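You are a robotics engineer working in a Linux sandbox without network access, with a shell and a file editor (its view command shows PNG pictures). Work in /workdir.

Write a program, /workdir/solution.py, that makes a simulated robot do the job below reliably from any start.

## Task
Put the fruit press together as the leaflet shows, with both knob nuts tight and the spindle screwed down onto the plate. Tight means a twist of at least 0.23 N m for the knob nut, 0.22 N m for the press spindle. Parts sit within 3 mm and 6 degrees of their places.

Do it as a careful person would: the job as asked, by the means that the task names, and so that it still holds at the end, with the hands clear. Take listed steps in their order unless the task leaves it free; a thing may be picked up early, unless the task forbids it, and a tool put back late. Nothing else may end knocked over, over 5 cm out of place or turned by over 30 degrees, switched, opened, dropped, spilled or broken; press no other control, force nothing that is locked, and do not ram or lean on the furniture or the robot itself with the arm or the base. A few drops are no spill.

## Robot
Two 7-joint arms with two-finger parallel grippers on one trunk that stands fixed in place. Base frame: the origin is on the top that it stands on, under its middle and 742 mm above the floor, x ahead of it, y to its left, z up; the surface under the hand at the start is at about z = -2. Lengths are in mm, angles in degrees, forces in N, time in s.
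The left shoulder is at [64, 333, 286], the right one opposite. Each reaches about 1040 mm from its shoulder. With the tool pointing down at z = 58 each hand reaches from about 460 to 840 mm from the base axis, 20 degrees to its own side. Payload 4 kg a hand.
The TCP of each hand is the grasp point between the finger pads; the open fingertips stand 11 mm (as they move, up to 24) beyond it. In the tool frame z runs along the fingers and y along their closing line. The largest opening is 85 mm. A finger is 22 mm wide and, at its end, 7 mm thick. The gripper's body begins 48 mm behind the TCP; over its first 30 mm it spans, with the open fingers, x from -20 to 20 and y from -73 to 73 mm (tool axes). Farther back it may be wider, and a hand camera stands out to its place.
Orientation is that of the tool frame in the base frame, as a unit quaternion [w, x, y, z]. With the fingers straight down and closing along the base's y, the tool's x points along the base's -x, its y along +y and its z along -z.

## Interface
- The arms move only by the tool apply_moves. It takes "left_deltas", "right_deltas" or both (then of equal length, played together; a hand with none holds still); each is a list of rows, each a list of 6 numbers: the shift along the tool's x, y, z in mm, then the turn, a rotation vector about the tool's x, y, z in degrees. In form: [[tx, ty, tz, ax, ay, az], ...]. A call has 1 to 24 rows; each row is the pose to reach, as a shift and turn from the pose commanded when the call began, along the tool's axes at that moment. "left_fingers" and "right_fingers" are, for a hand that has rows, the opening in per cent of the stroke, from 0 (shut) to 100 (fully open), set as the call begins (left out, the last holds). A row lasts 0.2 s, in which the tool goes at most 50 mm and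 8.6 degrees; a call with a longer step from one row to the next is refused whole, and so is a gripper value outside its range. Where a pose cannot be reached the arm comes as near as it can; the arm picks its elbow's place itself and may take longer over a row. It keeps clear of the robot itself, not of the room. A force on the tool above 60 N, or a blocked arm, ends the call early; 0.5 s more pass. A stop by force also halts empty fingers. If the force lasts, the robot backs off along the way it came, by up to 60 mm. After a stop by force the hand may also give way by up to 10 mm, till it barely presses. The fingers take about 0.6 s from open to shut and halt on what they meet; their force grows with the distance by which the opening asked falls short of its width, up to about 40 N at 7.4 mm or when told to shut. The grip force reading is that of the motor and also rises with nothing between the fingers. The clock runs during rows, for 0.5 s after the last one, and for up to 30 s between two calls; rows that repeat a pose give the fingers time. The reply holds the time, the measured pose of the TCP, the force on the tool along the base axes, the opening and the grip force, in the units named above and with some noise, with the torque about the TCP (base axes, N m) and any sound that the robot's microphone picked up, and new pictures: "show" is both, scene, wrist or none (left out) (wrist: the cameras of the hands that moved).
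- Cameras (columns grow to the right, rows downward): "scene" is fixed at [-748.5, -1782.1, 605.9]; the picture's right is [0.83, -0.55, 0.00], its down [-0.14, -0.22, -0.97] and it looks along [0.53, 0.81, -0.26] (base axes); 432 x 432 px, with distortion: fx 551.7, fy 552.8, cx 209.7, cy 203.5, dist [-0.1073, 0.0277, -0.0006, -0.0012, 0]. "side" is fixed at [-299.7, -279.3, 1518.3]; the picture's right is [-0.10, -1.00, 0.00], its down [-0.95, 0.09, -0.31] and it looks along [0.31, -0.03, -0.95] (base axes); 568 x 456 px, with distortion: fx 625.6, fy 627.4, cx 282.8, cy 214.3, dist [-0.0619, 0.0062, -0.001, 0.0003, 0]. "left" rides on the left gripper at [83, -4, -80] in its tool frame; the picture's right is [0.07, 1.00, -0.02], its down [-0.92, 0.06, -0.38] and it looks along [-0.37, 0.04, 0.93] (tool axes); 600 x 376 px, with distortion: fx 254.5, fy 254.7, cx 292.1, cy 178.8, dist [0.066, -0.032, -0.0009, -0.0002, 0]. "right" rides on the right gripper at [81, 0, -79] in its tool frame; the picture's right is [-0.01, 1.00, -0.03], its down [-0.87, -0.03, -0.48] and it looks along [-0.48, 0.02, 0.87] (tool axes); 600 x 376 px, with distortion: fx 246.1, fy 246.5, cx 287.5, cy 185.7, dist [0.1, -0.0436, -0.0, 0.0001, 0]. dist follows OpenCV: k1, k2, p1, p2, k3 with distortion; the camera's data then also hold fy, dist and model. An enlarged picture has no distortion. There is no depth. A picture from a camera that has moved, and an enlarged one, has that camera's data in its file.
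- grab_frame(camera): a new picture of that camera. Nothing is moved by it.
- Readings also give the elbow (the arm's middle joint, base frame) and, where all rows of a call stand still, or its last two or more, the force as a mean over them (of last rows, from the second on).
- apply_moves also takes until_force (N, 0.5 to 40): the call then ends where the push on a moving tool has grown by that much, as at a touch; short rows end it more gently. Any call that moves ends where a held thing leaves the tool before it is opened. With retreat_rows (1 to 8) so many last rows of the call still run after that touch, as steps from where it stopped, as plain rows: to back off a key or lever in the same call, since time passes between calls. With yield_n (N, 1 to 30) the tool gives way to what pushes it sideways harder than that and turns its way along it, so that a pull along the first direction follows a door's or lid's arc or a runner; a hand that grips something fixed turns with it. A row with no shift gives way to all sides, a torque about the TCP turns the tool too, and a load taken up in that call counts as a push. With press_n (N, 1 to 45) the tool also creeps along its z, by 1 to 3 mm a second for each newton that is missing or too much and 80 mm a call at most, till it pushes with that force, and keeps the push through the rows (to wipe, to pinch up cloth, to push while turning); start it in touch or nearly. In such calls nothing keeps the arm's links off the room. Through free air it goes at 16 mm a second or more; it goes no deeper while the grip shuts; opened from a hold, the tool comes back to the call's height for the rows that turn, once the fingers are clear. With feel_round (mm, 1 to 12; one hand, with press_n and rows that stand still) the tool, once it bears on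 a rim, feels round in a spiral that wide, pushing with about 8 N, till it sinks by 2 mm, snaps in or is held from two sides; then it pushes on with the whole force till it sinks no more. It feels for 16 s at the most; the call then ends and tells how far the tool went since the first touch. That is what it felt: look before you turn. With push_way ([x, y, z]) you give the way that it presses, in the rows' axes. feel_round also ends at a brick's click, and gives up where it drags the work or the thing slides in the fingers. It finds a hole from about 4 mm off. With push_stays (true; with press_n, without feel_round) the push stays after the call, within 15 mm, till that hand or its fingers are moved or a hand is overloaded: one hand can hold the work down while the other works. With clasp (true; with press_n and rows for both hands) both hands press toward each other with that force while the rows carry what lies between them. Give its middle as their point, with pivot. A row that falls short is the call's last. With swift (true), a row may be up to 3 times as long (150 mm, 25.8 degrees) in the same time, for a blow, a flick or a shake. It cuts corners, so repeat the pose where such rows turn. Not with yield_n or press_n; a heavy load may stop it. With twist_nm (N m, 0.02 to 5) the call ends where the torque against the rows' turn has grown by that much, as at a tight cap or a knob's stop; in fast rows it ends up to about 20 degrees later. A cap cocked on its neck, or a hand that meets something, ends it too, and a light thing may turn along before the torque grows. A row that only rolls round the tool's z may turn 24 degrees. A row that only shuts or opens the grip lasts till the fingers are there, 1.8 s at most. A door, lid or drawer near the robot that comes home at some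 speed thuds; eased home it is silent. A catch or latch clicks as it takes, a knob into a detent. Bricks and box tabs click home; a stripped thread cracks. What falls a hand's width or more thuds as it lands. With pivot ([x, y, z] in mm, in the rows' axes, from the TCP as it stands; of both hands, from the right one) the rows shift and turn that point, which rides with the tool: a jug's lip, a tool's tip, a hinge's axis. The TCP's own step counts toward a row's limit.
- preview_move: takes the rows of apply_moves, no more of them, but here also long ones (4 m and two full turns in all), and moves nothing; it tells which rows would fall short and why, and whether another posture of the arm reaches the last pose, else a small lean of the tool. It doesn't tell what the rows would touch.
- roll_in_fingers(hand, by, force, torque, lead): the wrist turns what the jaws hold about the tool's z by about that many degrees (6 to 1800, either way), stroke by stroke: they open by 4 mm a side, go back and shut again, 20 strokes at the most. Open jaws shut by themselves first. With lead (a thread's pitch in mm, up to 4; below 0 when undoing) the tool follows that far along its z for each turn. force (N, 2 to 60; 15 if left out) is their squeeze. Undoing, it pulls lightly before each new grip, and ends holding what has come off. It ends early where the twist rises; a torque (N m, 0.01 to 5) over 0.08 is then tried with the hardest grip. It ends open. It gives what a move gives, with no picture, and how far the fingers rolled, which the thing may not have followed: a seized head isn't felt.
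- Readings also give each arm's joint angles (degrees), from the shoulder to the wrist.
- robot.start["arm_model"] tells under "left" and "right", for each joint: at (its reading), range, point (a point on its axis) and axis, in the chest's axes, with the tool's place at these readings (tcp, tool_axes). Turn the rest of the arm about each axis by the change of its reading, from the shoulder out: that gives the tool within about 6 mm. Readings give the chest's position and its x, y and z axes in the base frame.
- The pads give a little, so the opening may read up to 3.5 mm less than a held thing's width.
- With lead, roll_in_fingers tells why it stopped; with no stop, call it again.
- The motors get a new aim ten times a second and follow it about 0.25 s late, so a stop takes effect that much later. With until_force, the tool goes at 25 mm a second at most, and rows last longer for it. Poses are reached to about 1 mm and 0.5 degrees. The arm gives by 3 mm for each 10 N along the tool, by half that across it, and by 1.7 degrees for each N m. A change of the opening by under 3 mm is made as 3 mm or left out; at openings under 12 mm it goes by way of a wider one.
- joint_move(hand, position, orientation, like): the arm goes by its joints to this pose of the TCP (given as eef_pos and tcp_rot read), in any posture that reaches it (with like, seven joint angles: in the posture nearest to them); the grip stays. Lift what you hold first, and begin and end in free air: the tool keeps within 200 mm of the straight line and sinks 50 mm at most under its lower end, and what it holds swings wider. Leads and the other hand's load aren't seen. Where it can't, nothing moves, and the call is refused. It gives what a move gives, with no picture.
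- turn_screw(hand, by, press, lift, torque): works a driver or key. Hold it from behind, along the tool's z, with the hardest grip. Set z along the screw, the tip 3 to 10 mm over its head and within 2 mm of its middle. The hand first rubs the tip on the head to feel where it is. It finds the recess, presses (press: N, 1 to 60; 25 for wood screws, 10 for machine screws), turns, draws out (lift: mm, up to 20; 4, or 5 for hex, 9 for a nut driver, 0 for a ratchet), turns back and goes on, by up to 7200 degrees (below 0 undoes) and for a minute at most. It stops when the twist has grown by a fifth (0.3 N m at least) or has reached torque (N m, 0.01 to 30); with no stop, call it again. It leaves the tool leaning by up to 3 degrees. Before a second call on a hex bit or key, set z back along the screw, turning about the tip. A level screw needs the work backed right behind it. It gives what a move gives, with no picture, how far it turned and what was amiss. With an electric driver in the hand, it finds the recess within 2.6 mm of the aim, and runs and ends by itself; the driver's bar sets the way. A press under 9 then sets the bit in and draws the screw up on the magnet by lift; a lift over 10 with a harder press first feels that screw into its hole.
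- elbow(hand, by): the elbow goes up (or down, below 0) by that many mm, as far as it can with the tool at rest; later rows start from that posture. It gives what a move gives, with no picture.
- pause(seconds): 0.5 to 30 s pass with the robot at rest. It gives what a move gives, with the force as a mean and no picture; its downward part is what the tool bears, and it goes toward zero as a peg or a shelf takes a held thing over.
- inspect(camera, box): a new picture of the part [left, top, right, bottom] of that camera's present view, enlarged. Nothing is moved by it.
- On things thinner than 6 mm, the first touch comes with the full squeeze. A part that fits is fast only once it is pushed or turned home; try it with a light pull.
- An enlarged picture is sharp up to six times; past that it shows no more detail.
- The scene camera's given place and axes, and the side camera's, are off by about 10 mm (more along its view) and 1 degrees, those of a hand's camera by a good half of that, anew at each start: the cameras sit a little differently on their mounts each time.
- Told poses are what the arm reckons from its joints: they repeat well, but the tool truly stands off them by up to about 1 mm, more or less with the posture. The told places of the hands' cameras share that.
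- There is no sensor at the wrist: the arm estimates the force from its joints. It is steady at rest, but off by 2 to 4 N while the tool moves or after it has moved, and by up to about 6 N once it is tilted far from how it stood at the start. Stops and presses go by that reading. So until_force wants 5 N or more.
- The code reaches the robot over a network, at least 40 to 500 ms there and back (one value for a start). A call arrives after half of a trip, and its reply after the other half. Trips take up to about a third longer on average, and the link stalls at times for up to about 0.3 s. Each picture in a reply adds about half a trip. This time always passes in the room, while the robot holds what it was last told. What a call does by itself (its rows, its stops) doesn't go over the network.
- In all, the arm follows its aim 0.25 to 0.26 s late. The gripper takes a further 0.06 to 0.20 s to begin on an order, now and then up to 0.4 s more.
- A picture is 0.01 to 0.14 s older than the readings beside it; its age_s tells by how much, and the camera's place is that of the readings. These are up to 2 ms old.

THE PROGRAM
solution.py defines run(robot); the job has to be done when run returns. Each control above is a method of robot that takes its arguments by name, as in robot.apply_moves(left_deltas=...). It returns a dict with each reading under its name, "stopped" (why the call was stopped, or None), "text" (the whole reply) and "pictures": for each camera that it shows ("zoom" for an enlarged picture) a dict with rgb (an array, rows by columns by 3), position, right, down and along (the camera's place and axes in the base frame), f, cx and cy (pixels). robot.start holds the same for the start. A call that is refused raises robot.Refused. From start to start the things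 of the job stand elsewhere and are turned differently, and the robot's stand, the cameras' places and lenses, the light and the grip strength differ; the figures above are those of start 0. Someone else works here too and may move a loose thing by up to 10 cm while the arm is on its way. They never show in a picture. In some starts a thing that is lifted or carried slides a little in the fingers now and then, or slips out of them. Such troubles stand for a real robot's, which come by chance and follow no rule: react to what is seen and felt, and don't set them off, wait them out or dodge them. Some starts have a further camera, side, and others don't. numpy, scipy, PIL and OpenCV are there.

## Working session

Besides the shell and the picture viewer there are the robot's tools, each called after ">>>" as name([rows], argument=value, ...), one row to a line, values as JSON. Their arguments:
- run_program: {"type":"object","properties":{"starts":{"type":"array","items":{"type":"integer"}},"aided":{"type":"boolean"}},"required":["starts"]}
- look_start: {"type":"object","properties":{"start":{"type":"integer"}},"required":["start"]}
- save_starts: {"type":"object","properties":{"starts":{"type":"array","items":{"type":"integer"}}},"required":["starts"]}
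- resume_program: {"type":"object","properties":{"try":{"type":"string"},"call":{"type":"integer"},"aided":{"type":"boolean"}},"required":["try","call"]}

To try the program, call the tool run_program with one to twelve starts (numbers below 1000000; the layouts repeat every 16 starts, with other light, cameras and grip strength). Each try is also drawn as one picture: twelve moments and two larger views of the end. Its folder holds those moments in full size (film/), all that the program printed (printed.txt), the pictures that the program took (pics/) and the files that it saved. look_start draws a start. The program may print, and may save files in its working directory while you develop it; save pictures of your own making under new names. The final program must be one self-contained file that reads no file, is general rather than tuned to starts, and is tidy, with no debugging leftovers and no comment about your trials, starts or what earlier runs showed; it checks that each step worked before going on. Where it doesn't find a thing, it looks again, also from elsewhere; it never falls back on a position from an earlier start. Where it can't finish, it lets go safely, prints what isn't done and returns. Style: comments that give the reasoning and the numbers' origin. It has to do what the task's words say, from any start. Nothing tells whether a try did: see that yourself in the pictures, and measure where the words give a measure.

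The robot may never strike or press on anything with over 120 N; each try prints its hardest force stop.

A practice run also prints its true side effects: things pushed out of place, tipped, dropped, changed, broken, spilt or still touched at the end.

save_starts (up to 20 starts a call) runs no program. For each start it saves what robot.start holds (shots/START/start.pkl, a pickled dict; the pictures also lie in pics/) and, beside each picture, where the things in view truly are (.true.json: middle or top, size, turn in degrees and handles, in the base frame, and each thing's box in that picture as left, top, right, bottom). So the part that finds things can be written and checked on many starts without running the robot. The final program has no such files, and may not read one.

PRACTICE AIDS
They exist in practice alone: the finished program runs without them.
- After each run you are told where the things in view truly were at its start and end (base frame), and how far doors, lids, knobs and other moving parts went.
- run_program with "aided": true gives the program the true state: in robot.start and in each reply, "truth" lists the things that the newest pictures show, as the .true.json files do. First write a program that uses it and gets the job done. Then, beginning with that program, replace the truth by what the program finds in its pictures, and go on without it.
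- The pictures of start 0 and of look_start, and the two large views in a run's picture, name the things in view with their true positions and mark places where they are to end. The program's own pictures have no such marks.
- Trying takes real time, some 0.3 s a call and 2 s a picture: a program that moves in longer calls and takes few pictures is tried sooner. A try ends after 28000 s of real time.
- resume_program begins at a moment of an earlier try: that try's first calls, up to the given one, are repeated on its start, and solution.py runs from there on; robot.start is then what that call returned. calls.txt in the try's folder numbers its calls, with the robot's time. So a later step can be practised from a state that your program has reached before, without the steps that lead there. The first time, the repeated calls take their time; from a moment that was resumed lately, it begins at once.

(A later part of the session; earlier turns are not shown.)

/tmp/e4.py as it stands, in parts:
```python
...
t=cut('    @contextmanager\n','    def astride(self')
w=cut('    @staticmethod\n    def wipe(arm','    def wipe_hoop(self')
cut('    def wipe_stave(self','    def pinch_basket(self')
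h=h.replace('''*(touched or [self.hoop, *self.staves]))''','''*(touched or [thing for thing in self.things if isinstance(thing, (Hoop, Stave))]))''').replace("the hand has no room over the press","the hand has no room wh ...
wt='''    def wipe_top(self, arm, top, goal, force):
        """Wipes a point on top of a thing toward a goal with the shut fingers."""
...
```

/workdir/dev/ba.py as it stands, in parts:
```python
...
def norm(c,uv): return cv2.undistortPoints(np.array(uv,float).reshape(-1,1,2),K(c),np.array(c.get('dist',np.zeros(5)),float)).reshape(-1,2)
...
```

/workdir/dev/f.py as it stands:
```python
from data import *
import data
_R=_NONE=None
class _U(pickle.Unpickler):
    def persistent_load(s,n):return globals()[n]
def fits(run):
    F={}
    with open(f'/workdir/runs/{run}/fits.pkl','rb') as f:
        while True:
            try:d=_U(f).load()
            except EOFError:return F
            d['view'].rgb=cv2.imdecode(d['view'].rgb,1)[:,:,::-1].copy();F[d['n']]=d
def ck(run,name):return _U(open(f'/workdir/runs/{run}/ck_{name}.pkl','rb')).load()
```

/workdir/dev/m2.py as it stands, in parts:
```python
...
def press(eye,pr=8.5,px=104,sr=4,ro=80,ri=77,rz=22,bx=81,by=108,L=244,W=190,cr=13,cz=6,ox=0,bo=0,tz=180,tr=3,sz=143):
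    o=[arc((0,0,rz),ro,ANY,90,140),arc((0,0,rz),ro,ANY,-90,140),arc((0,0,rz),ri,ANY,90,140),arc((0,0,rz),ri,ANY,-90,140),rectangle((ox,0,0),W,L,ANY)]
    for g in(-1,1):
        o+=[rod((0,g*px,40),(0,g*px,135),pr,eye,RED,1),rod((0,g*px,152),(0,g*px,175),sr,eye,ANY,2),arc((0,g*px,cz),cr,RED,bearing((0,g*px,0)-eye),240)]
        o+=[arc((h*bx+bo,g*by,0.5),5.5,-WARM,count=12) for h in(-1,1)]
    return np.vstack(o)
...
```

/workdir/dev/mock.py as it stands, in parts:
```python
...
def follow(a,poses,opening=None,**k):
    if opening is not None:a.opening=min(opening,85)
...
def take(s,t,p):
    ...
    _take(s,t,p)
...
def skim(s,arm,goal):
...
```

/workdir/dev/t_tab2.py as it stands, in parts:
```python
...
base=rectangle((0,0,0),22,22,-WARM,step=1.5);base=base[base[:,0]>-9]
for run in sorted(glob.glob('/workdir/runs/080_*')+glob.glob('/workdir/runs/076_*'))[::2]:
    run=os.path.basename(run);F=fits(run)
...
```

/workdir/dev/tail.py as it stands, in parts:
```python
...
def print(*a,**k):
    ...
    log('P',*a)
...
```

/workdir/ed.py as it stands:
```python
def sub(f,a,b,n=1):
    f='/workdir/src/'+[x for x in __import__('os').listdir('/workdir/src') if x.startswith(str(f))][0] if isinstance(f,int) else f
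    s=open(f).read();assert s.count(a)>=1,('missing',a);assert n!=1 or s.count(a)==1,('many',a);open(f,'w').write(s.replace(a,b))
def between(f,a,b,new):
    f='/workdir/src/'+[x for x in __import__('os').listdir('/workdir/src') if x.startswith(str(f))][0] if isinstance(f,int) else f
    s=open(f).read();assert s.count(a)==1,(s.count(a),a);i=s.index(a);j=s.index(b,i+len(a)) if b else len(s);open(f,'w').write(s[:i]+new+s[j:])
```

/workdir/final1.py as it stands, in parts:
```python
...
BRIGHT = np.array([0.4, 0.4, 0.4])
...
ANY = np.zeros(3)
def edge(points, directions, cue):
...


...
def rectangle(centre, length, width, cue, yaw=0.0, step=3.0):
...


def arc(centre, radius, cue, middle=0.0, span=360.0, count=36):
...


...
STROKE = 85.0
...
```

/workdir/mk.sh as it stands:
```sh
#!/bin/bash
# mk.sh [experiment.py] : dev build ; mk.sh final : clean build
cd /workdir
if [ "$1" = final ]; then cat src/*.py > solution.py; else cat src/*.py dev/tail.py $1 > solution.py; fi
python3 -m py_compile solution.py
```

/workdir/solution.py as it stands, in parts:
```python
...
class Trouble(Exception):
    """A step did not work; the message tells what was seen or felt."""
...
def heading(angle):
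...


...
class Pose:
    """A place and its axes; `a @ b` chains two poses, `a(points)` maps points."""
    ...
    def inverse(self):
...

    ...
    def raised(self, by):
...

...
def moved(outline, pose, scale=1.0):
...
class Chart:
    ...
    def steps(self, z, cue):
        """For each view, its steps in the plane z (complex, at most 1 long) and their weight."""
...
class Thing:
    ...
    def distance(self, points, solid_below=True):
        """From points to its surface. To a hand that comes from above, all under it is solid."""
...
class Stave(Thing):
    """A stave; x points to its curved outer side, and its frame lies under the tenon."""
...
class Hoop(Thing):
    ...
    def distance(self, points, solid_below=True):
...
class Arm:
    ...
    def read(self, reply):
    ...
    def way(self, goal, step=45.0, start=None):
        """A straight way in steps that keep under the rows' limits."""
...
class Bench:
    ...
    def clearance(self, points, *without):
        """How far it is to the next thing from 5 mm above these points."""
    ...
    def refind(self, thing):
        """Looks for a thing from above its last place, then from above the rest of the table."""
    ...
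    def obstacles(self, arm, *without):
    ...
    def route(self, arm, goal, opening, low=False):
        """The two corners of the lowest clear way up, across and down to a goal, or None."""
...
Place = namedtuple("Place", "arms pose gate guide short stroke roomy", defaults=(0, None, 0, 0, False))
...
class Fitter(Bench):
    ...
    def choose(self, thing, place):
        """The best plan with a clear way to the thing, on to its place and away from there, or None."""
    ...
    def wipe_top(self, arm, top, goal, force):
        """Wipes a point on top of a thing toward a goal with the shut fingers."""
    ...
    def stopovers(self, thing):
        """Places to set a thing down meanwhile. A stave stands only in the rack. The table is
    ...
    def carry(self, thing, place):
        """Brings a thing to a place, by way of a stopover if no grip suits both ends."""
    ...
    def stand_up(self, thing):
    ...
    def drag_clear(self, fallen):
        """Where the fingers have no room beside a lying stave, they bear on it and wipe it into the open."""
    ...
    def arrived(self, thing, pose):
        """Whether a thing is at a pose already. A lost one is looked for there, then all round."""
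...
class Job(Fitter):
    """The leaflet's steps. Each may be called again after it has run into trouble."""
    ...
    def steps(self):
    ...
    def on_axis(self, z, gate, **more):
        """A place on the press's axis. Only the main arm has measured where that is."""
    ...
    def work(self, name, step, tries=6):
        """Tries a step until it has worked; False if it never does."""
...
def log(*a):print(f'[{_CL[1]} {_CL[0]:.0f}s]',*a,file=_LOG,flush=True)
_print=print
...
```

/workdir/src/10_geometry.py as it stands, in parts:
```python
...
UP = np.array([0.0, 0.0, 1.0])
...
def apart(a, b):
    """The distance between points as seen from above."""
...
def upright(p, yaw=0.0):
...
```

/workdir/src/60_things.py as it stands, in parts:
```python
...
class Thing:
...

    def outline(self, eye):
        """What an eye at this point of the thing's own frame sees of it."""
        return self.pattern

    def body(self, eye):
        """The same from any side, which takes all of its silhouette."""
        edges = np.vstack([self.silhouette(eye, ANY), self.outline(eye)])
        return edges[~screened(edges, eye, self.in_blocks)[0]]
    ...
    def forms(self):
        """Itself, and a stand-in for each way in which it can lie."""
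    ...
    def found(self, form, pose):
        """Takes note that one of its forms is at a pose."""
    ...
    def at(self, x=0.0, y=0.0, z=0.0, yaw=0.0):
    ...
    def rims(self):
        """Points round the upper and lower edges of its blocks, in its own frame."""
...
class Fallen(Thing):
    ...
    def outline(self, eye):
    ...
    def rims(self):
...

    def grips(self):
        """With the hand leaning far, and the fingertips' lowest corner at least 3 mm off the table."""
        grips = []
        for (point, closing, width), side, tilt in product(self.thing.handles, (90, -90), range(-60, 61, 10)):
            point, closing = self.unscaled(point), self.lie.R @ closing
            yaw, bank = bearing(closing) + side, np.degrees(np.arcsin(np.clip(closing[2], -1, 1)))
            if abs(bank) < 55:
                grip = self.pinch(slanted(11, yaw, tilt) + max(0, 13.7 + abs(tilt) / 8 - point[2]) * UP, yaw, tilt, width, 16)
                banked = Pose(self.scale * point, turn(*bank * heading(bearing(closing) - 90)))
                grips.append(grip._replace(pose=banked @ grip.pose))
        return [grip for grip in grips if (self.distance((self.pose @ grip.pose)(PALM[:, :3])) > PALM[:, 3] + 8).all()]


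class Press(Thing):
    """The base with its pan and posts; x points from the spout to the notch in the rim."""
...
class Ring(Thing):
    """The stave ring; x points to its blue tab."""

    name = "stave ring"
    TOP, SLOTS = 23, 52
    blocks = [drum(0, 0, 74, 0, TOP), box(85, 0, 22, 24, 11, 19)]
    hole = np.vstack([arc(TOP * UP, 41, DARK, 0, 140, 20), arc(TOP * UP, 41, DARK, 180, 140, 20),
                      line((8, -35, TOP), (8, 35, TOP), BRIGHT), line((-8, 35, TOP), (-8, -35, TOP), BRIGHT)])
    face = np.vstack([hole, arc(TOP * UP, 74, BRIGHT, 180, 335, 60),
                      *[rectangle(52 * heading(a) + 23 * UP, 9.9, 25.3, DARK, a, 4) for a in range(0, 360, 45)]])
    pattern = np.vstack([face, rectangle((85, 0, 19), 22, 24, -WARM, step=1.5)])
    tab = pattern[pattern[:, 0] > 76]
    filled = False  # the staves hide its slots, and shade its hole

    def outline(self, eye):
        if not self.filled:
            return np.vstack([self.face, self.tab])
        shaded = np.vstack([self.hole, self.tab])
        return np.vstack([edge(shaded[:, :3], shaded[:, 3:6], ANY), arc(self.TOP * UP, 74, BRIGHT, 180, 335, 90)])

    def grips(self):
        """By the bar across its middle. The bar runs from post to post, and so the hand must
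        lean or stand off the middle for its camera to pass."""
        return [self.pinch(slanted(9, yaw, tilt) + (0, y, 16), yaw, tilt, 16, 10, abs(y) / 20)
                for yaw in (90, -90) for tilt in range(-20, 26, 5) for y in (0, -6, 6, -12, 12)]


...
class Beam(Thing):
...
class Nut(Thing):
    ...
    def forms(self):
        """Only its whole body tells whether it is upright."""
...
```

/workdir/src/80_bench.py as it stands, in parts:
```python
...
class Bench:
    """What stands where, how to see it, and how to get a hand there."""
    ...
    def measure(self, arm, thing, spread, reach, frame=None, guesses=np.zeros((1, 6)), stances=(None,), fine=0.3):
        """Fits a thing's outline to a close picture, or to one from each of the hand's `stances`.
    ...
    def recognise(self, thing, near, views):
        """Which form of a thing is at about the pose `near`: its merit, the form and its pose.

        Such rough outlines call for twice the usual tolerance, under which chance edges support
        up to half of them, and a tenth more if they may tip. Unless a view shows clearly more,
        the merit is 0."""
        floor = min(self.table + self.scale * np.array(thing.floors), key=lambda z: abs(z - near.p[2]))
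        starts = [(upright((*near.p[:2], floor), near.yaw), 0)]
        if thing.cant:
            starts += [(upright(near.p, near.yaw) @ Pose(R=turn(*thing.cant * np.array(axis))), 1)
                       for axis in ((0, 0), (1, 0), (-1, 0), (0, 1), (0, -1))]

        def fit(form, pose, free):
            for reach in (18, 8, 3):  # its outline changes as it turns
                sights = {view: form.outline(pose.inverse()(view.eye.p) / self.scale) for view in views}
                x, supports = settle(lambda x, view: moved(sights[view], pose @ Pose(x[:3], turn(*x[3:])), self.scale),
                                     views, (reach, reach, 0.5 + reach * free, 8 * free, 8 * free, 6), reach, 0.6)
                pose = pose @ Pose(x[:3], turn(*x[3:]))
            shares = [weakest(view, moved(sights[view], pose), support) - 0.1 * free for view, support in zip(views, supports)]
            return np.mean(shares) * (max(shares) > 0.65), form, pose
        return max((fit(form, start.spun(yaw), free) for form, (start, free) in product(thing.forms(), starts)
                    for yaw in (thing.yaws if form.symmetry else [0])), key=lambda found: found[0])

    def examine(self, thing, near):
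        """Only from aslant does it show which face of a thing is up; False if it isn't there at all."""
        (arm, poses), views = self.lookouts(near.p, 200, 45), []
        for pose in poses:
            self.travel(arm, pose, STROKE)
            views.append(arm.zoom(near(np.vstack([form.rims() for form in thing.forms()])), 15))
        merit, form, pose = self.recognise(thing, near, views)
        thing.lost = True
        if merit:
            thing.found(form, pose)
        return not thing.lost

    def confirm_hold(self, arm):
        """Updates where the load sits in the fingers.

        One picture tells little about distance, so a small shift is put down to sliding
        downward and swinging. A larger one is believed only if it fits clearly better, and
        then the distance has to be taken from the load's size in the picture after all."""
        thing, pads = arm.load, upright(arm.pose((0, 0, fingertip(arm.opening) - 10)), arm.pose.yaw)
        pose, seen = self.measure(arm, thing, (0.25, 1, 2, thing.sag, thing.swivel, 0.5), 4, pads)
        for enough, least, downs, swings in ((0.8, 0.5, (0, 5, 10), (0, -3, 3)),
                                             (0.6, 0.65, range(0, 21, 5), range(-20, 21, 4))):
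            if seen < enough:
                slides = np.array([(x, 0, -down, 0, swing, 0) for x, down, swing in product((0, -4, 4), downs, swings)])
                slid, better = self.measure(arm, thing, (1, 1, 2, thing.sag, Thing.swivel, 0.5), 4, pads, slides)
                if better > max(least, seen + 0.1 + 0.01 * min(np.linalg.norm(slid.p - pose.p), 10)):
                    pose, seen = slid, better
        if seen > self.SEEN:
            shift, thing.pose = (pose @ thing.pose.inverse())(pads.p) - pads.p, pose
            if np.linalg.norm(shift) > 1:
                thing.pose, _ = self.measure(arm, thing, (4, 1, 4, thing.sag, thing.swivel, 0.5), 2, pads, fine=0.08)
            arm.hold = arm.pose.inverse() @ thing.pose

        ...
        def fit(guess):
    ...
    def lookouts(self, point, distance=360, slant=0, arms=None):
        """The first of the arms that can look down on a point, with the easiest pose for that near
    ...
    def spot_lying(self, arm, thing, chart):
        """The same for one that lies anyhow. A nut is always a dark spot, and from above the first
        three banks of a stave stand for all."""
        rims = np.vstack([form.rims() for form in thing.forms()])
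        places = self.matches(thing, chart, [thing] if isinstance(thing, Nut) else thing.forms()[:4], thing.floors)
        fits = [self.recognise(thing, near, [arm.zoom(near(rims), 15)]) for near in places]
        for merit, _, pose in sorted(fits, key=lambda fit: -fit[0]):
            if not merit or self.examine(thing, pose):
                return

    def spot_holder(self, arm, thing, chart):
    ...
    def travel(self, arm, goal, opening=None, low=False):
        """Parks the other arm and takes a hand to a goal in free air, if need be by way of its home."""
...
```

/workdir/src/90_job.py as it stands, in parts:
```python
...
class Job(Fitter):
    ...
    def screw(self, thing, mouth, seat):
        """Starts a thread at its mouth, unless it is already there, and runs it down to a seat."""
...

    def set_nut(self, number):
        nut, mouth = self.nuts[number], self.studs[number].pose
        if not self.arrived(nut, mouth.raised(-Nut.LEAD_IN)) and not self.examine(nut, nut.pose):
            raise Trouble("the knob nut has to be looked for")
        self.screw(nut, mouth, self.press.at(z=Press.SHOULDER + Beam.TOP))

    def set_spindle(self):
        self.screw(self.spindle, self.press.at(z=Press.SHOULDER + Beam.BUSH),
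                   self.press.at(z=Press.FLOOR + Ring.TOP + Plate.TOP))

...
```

View /workdir/t.png

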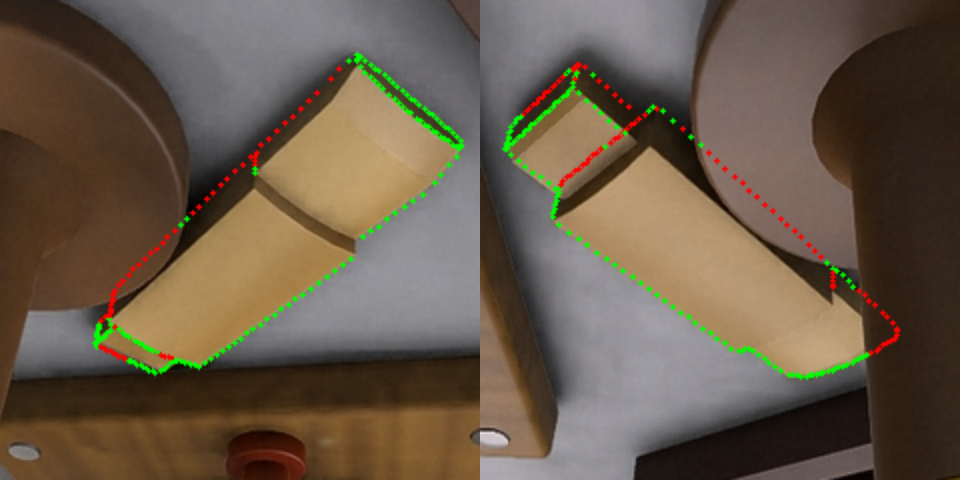

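```bash
cd /workdir && python3 - <<'E'
from ed import *
between(60,'''    def outline(self, eye):
        if not self.filled:''','''    def grips(self):
        """By the bar''','''    def outline(self, eye):
        if not self.filled:
            return self.pattern if self.lost else self.face
        shaded = np.vstack([self.hole, self.pattern[self.pattern[:, 0] > 76]])
        return np.vstack([edge(shaded[:, :3], shaded[:, 3:6], ANY), arc(self.TOP * UP, 74, BRIGHT, 180, 335, 90)])

''')
sub(60,'''    tab = pattern[pattern[:, 0] > 76]
''','')
between(80,'''    def examine(self, thing, near):''','''    def confirm_hold''','''    def examine(self, thing, near, *views):
        """Only from aslant does it show which face of a thing is up; it is lost if it isn't there at all."""
        arm, poses = self.lookouts(near.p, 200, 45)
        for pose in poses:
            self.travel(arm, pose, STROKE)
            views += (arm.zoom(near(np.vstack([form.rims() for form in thing.forms()])), 15),)
        merit, form, pose = self.recognise(thing, near, views)
        thing.lost = True
        if merit > 0.55:
            thing.found(form, pose)

''')
sub(80,'''        fits = [self.recognise(thing, near, [arm.zoom(near(rims), 15)]) for near in places]
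        for merit, _, pose in sorted(fits, key=lambda fit: -fit[0]):
            if not merit or self.examine(thing, pose):
                return
''','''        views = [arm.zoom(near(rims), 15) for near in places]
        fits = [(*self.recognise(thing, near, [view]), view) for near, view in zip(places, views)]
        for merit, _, pose, view in sorted(fits, key=lambda fit: -fit[0]):
            if merit and thing.lost:
                self.examine(thing, pose, view)
''')
sub(80,'''            return np.mean(shares) * (max(shares) > 0.65), form, pose
''','''            mistaken = not form.roll and any(apart(twin.pose.p, pose.p) < 18 for twin in twins)
            return np.mean(shares) * (max(shares) > 0.65 and not mistaken), form, pose
''')
sub(80,'''        starts = [(upright((*near.p[:2], floor), near.yaw), 0)]
''','''        twins = [other for other in self.things if type(other) is type(thing) and not (other is thing or other.lost)]
        starts = [(upright((*near.p[:2], floor), near.yaw), 0)]
''')
between(90,'''    def set_nut(self, number):''','''    def set_spindle''','''    def set_nut(self, number):
        nut = self.nuts[number]
        if nut.pose is nut.stood:  # so far it has only been seen from afar
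            self.examine(nut, nut.pose)
        self.screw(nut, self.studs[number].pose, self.press.at(z=Press.SHOULDER + Beam.TOP))

''')
E
cat > dev/t_fill.py <<'E'
from f import *
new=Ring.outline
def old(self,eye):
    tab = rectangle((85, 0, self.TOP), 22, 22, ANY, step=1.5)
    return np.vstack([edge(self.hole[:, :3], self.hole[:, 3:6], ANY), arc(self.TOP * UP, 74, BRIGHT, 180, 335, 90), tab[tab[:, 0] > 76]])
class A:
    load=None;opening=85
    def zoom(s,*a):return s.V.pop(0)
    def go(s,*a):pass
for run in sorted(glob.glob('/workdir/runs/076_*')):
    run=os.path.basename(run);F=fits(run);G={}
    for n,d in F.items():
        if d['thing'].name=='stave ring' and d['thing'].filled:G.setdefault(tuple(d['pose'].p),[]).append(d)
    out=[]
    for g in G.values():
        d=g[0];t=d['thing'];b=Bench.__new__(Bench);b.things=d['things']
        for o in b.things:o.__dict__.setdefault('fallen',None)
        T=[x for x in d['truth'] if x['name']=='stave ring'];r=[]
        for f in (old,new):
            Ring.outline=f;a=A();a.V=[x['view'] for x in g]
            p,s=b.measure(a,t,d['spread'],d['reach'],stances=[1]*len(g))
            r+=[s,*(T[0]['centre']-p(t.scale*np.array((11,0,11.5))) if T else [np.nan]*3)[:2],p.yaw,*p.p[:2]]
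        out.append(r)
    o=np.array(out);print(run,len(o),'seen',o[:,0].min().round(2),o[:,6].min().round(2),'err old',np.nanmean(o[:,1:3],0),np.nanstd(o[:,1:3],0),'new',np.nanmean(o[:,7:9],0),np.nanstd(o[:,7:9],0),'dyaw',(o[:,9]-o[:,3]).mean().round(1),'dpos',np.abs(o[:,10:12]-o[:,4:6]).max().round(2))
E
cd dev && timeout 500 python3 t_fill.py
```

```text
076_start55 9 seen 0.53 0.76 err old [-0.35  0.31] [0.25 0.32] new [-0.39  0.26] [0.27 0.26] dyaw 0.2 dpos 0.09
076_start56 7 seen 0.45 0.83 err old [-0.04  0.31] [0.17 0.2 ] new [-0.1   0.29] [0.15 0.13] dyaw 0.1 dpos 0.16
076_start57 6 seen 0.41 0.73 err old [0.71 0.81] [0.09 0.09] new [0.66 0.84] [0.11 0.03] dyaw -0.2 dpos 0.08
076_start58 6 seen 0.48 0.8 err old [ 0.66 -0.45] [0.08 0.09] new [ 0.66 -0.56] [0.07 0.1 ] dyaw 0.5 dpos 0.04
076_start59 7 seen 0.49 0.71 err old [ 0.02 -0.04] [0.16 0.19] new [-0.06 -0.13] [0.16 0.2 ] dyaw 0.4 dpos 0.14
076_start60 8 seen 0.43 0.56 err old [ 0.49 -0.46] [0.12 0.22] new [ 0.38 -0.46] [0.14 0.18] dyaw -0.4 dpos 0.13
076_start61 7 seen 0.49 0.71 err old [-0.81  0.67] [0.19 0.32] new [-0.78  0.67] [0.2  0.27] dyaw -0.1 dpos 0.06
```

```bash
cd /workdir && grep -n "STEP\|TAKE\| P \|DROP" runs/080_start89/log.txt | cut -c1-170; cat dev/drop3.py; cat dev/knock.py
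```

```text
2:[0 0s] STEP finding the parts
47:[45 150s] STEP the stave ring
48:[45 150s] TAKE stave ring [368.    36.    -9.22] right cost 6.7 grip [  0.   -11.72  31.2 ] yaw 90 tilt 0
59:[55 185s] P Trouble with the stave ring: the stave ring slipped out of the fingers
66:[62 196s] TAKE stave ring [362.95  35.02  -9.11] right cost 6.7 grip [  0.   -11.72  31.2 ] yaw 90 tilt 0
92:[86 238s] STEP stave 1
93:[86 238s] TAKE stave [ 207.75 -424.15   -5.31] right cost 9.1 grip [  0.98   3.49 112.82] yaw 90 tilt -16
118:[109 283s] STEP stave 2
119:[109 283s] TAKE stave [ 308.97 -471.38   -5.31] right cost 11.3 grip [  0.98  -8.15 110.35] yaw -90 tilt -40
145:[133 327s] STEP stave 3
146:[133 327s] TAKE stave [ 179.03 -384.62   -5.31] right cost 14.2 grip [  0.98   6.72 111.39] yaw 90 tilt -32
171:[156 368s] STEP stave 4
172:[156 368s] TAKE stave [ 222.82 -352.81   -5.31] right cost 8.3 grip [  0.98  -3.49 112.82] yaw -90 tilt -16
202:[184 416s] STEP drop 4
203:[184 416s] TAKE stave [ 251.54 -392.33   -5.31] right cost 9.7 grip [  0.98  -1.76 113.19] yaw -90 tilt -8
217:[197 442s] DROPPED stave [ 352.77 -301.92  228.07]
219:[197 442s] STEP stave 5
237:[216 505s] TAKE stave [ 265.18 -503.19   -5.31] right cost 7.9 grip [  0.98   0.   113.31] yaw 90 tilt 0
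265:[242 556s] STEP stave 6
266:[242 556s] TAKE stave [ 236.46 -463.67   -5.31] right cost 8.5 grip [  0.98   1.76 113.19] yaw 90 tilt -8
291:[265 598s] STEP stave 7
292:[265 598s] TAKE stave [ 280.25 -431.85   -5.31] right cost 7.1 grip [  0.98   0.   113.31] yaw -90 tilt 0
321:[292 641s] STEP drop 7
494:[480 1302s] P Trouble with drop 7: the hand has no room where it is needed
498:[482 1318s] STEP stave 8
535:[522 1450s] P Trouble with stave 8: the hand has no room where it is needed
574:[564 1604s] P Trouble with stave 8: the hand has no room where it is needed
813:[827 2630s] TAKE stave [ 361.9  -236.65   20.93] left cost 35.0 grip [  0.98  -5.16 112.22] yaw 90 tilt 24
863:[863 2702s] P END ring:1.0/0 stave8:147.9/90 hoop:501.6/0 plate:224.9/0 beam:309.9/0 nut2:440.0/0 spindle:413.2/0
def fall(job,t,place,rng,share=None):
    plan=job.choose(t,place);job.take(t,plan);arm=plan.arm
    a,b=job.route(arm,plan.goal.raised(place.gate+25)@arm.hold.inverse(),arm.opening)
    share=rng.uniform(0,0.8) if share is None else share
    arm.go(a,30)
    while True:
        p=arm.links(arm.angles+share*(arm.joints(b)-arm.angles))[2]
        if apart((p@arm.hold).p,job.press.pose.p)>105 or share<0.02:break
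        share*=0.9
    arm.swing(p)
    arm.load=None;t.lost=True;arm.follow([arm.aim]*10,arm.opening+12);log('DROPPED',t.name,t.pose.p)
def main(robot):
    job=Job(robot);rng=np.random.default_rng(int(robot.start['pictures']['left']['rgb'].sum()));S=job.steps()[:10];done=set()
    def drop(n):
        if n in done:return
        done.add(n);job.sort_staves(n);t=job.staves[n]
        if t.fallen:job.arrived(t,Pose((9999,0,0)));job.stand_up(t)
        fall(job,t,job.slot(job.SLOTS[n]),rng)
    for n in (7,int(rng.integers(1,6))):S[2+n:2+n]=[(f'drop {n}',partial(drop,n))]
    for s in S:
        if not job.work(*s,3):_print('Not done',s[0]);job.work('b b',job.back_off,1);break
def knock(job,thing,roll,up):
    if getattr(thing,'knocked',0):return
    job.arrived(thing,Pose((9999,0,0)))
    for place in job.stopovers(Fallen(thing,90)) if thing is not job.beam else job.stopovers(thing):
        place=place._replace(pose=(place.pose@thing.rolled(roll)).raised(up))
        plan=job.choose(thing,place)
        if plan:break
    else:
        _print('no knock plan',thing.name);return
    job.take(thing,plan);arm=plan.arm
    job.travel(arm,plan.goal.raised(25)@arm.hold.inverse());arm.go(arm.aim.raised(-25),6)
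    job.release(arm,plan.grip.opening,30);thing.lost=thing.knocked=True
    arm.follow([arm.aim]*10)
    _print('knocked',thing.name,[(t['centre'],t['tilt']) for t in job.robot.grab_frame(camera=arm.name)['truth'] if t['name']==thing.name])
def drop_stave(job,n):
    if getattr(job,'dropped',0):return
    job.sort_staves(n);t=job.staves[n];job.arrived(t,Pose((9999,0,0)));plan=job.choose(t,job.slot(job.SLOTS[n]));job.take(t,plan)
    if int(job.press.pose.p[0])%2:plan.arm.hold=plan.arm.hold@Pose(R=turn(y=25))
    job.lay_down(plan.arm);job.dropped=1
def main(robot):
    job=Job(robot);S=job.steps()
    S[11:11]=[('k plate',lambda:knock(job,job.plate,72,4))]
    S[5:5]=[('k stave',lambda:drop_stave(job,3))]
    for s in S:
        if not job.work(*s,3):_print('Not done',s[0]);job.work('b',job.back_off,1)
```

```bash
cd /workdir && cat > dev/t_mv.py <<'E'
from f import *
from f import _U
F=fits('080_start89');E={n:d['truth'] for n,d in F.items()}
with open('/workdir/runs/080_start89/rec.pkl','rb') as f:
    while True:
        try:d=_U(f).load()
        except EOFError:break
        E[d['n']]=d['T']
L={}
for n in sorted(E):
    for t in E[n]:
        if 'plate' in t['name'] or 'rack' in t['name']:
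            c=np.array(t['centre'])
            if t['name'] not in L or np.linalg.norm(L[t['name']]-c)>2:print(n,t['name'],c,t['tilt']);L[t['name']]=c
E
cd dev && python3 t_mv.py; cd ..; sed -n 321,494p runs/080_start89/log.txt | grep -v "REC.* 0.00 " | grep -i "force\|stop\|block\|REC\|press_n" | cut -c1-190 | head -20
```

```text
1 pressing plate [ 377. -381.   42.] 0
2 stave rack [ 243. -429.    2.] 0
95 pressing plate [ 387. -387.   42.] 0
95 stave rack [ 265. -446.    2.] 0
121 pressing plate [ 407. -404.   42.] 0
142 pressing plate [ 414. -400.   42.] 0
[299 659s]     apply r (6, [0.0, 0.0, 0.0, 0.0, 0.0, 0.0]) {'press_n': 8} -> [313.7, -367.6, 44.0] F [-0.4, -0.1, 8.8] Tz -0.13 op 0.0 41.6 q3 0.6 q7 10.4  
[300 661s]     apply r (5, [-24.2, 0.2, -0.0, 0.0, 0.0, 0.0]) {'press_n': 8} -> [293.0, -368.2, 44.2] F [2.4, 1.0, 8.3] Tz -0.06 op 0.0 41.3 q3 0.2 q7 11.2  ['right hand out of reach, approa
[301 664s]     apply r (5, [-7.7, -0.4, -0.0, 0.0, 0.0, 0.0]) {'press_n': 8} -> [283.8, -367.9, 42.1] F [-0.3, -0.4, 0.7] Tz -0.12 op 0.0 41.5 q3 -59.4 q7 -72.8  
[311 676s]   REC 98 1 stave 0.90 roll 90 at [ 333. -356.   -9.] lean 90 bank 0 flat TRUE-fit [0.8, -1.1, 0.9] tilt 90
[312 676s]   REC 99 1 stave 0.72 roll 0 at [ 310. -184.   18.] lean 1 bank 107 free TRUE-fit [2.4, -3.1, 3.8] tilt 0
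[313 676s]   REC 100 1 stave 0.73 roll 0 at [ 325. -148.   19.] lean 0 bank 46 free TRUE-fit [1.4, -2.1, 1.9] tilt 0
[348 823s]   REC 113 1 stave 0.93 roll 90 at [ 333. -356.  -10.] lean 90 bank 0 flat TRUE-fit [0.6, -1.0, 1.8] tilt 90
[360 894s]   REC 120 2 stave 0.56 roll 90 at [ 327. -349.  -19.] lean 89 bank -19 free TRUE-fit [3.1, -4.2, 1.6] tilt 90
[367 918s]     apply r (6, [0.0, 0.0, 0.0, 0.0, 0.0, 0.0]) {'press_n': 8} -> [332.1, -353.2, 30.2] F [-1.0, 0.6, 8.7] Tz -0.16 op 0.0 41.9 q3 -0.3 q7 -54.9  
[368 920s]     apply r (5, [17.1, -16.4, 0.1, 0.0, 0.0, 0.0]) {'press_n': 8} -> [354.6, -360.2, 30.0] F [-0.6, -1.3, 6.2] Tz -0.16 op 0.0 41.5 q3 -0.1 q7 -54.2  
[369 922s]     apply r (5, [3.2, -3.7, 0.0, 0.0, 0.0, 0.0]) {'press_n': 8} -> [357.6, -360.8, 30.1] F [-2.8, 0.8, 9.7] Tz -0.25 op 0.0 42.3 q3 -0.3 q7 -54.0  
[370 923s]     apply r (5, [1.6, -1.8, 0.0, 0.0, 0.0, 0.0]) {'press_n': 8} -> [360.8, -361.3, 30.1] F [-2.4, 0.1, 6.9] Tz -0.13 op 0.0 42.1 q3 -0.3 q7 -53.9  
[382 935s]   REC 125 1 stave 0.89 roll 90 at [ 362. -364.  -11.] lean 89 bank 2 free TRUE-fit [1.1, -1.1, 2.8] tilt 90
[401 1002s]   REC 135 1 stave 0.79 roll 90 at [ 363. -365.  -16.] lean 99 bank 177 free TRUE-fit [1.5, 0.9, 7.1] tilt 90
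[423 1076s]   REC 146 1 stave 0.85 roll 90 at [ 363. -363.  -12.] lean 90 bank 1 free TRUE-fit [0.2, -2.0, 3.3] tilt 90
[467 1235s]   REC 175 1 stave 0.67 roll 0 at [ 462. -290.    6.] lean 6 bank -29 free TRUE-fit [-62.9, 67.7, 14.9] tilt 0
[471 1235s]   REC 179 1 stave 0.70 roll 90 at [ 355. -366.  -26.] lean 81 bank -3 free TRUE-fit [7.2, -0.3, 17.4] tilt 90
[480 1302s]   REC 182 2 stave 0.64 roll 90 at [ 362. -364.   -9.] lean 90 bank 0 flat TRUE-fit [0.5, -1.4, 0.9] tilt 90
```

```bash
cd /workdir && python3 - <<'E'
from ed import *
between(90,'''        self.drag_clear(fallen)

''','''    def lay_down''','''        self.make_room(fallen)

    def make_room(self, fallen):
        """Where the fingers have no room beside a fallen thing, a loose neighbour is moved.
        Failing that, they bear on a stave and wipe it into the open."""
        def room(way):
            return np.mean([self.clearance(rims + share * way, fallen).min() for share in (0.2, 0.4, 1)])
        rims, top = fallen.pose(fallen.rims()), fallen.pose((fallen.height + 4) * UP)
        for other in self.obstacles(self.arms[0]):
            loose = isinstance(other, (Plate, Beam, Hoop)) and not other.lost and other.pose.p[2] < self.table + 5
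            if loose and other.distance(rims).min() < 25 and self.clear_away(other):
                return
        if not isinstance(fallen.thing, Stave) or room(0) > 25:
            raise Trouble(f"no grip would stand the {fallen.name} up")
        self.wipe_top(self.arms[0], top, top + max((30 * heading(angle) for angle in range(0, 360, 15)), key=room), 8)

    def clear_away(self, thing):
        """Moves a thing, upright or fallen, to where the table is bare; False if that can't be done."""
        form = thing.fallen or thing
        place = next((place for place in self.stopovers(form) if self.choose(form, place)), None)
        if place:
            thing.lost = True
            self.carry(form, place)
            thing.pose = place.pose
            self.refind(thing)
        return bool(place)

''')
E
cat > dev/drop4.py <<'E'
def fall(job,t,place,rng):
    if isinstance(t,Nut):job.examine(t,t.pose)
    job.arrived(t,Pose((9999,0,0)));job.stand_up(t)
    plan=job.choose(t,place)
    if not plan:return
    job.take(t,plan);arm=plan.arm;goal=plan.goal.raised(place.gate+25)@arm.hold.inverse();u=rng.uniform()
    if u>.3:job.skim(arm,goal)
    if u>.6:
        a,b=job.route(arm,goal,arm.opening);W=arm.way(a,20);arm.go(W[int(rng.integers(len(W)))],30)
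    arm.load=None;t.lost=True;arm.follow([arm.aim]*10,arm.opening+12);log('DROPPED',t.name,t.pose.p,round(u,2))
def main(robot):
    job=Job(robot);rng=np.random.default_rng(int(robot.start['pictures']['left']['rgb'].sum()));S=job.steps();done=set()
    def drop(n):
        if n in done:return
        done.add(n)
        if n==11:fall(job,job.plate,job.on_axis(Press.FLOOR + Ring.TOP, Stave.TOP - Stave.TENON),rng)
        if n==12:fall(job,job.beam,job.on_axis(Press.SHOULDER, Press.STUD - Press.SHOULDER),rng)
        if n==14:fall(job,job.nuts[1],Place(job.arms[:1],job.studs[1].pose.raised(-3),3,stroke=180),rng)
    for n in (14,12,11):S[n:n]=[(f'drop {n}',partial(drop,n))]
    for s in S:
        if not job.work(*s,3):
            _print('Not done',s[0]);job.work('b b',job.back_off,1)
            if 'plate' not in s[0]:break
E
grep -n "drag_clear" src/*.py dev/mock.py; ./mk.sh dev/drop4.py && python3 -c "import ast;ast.parse(open('solution.py').read())"
```

```text
(no output)
```

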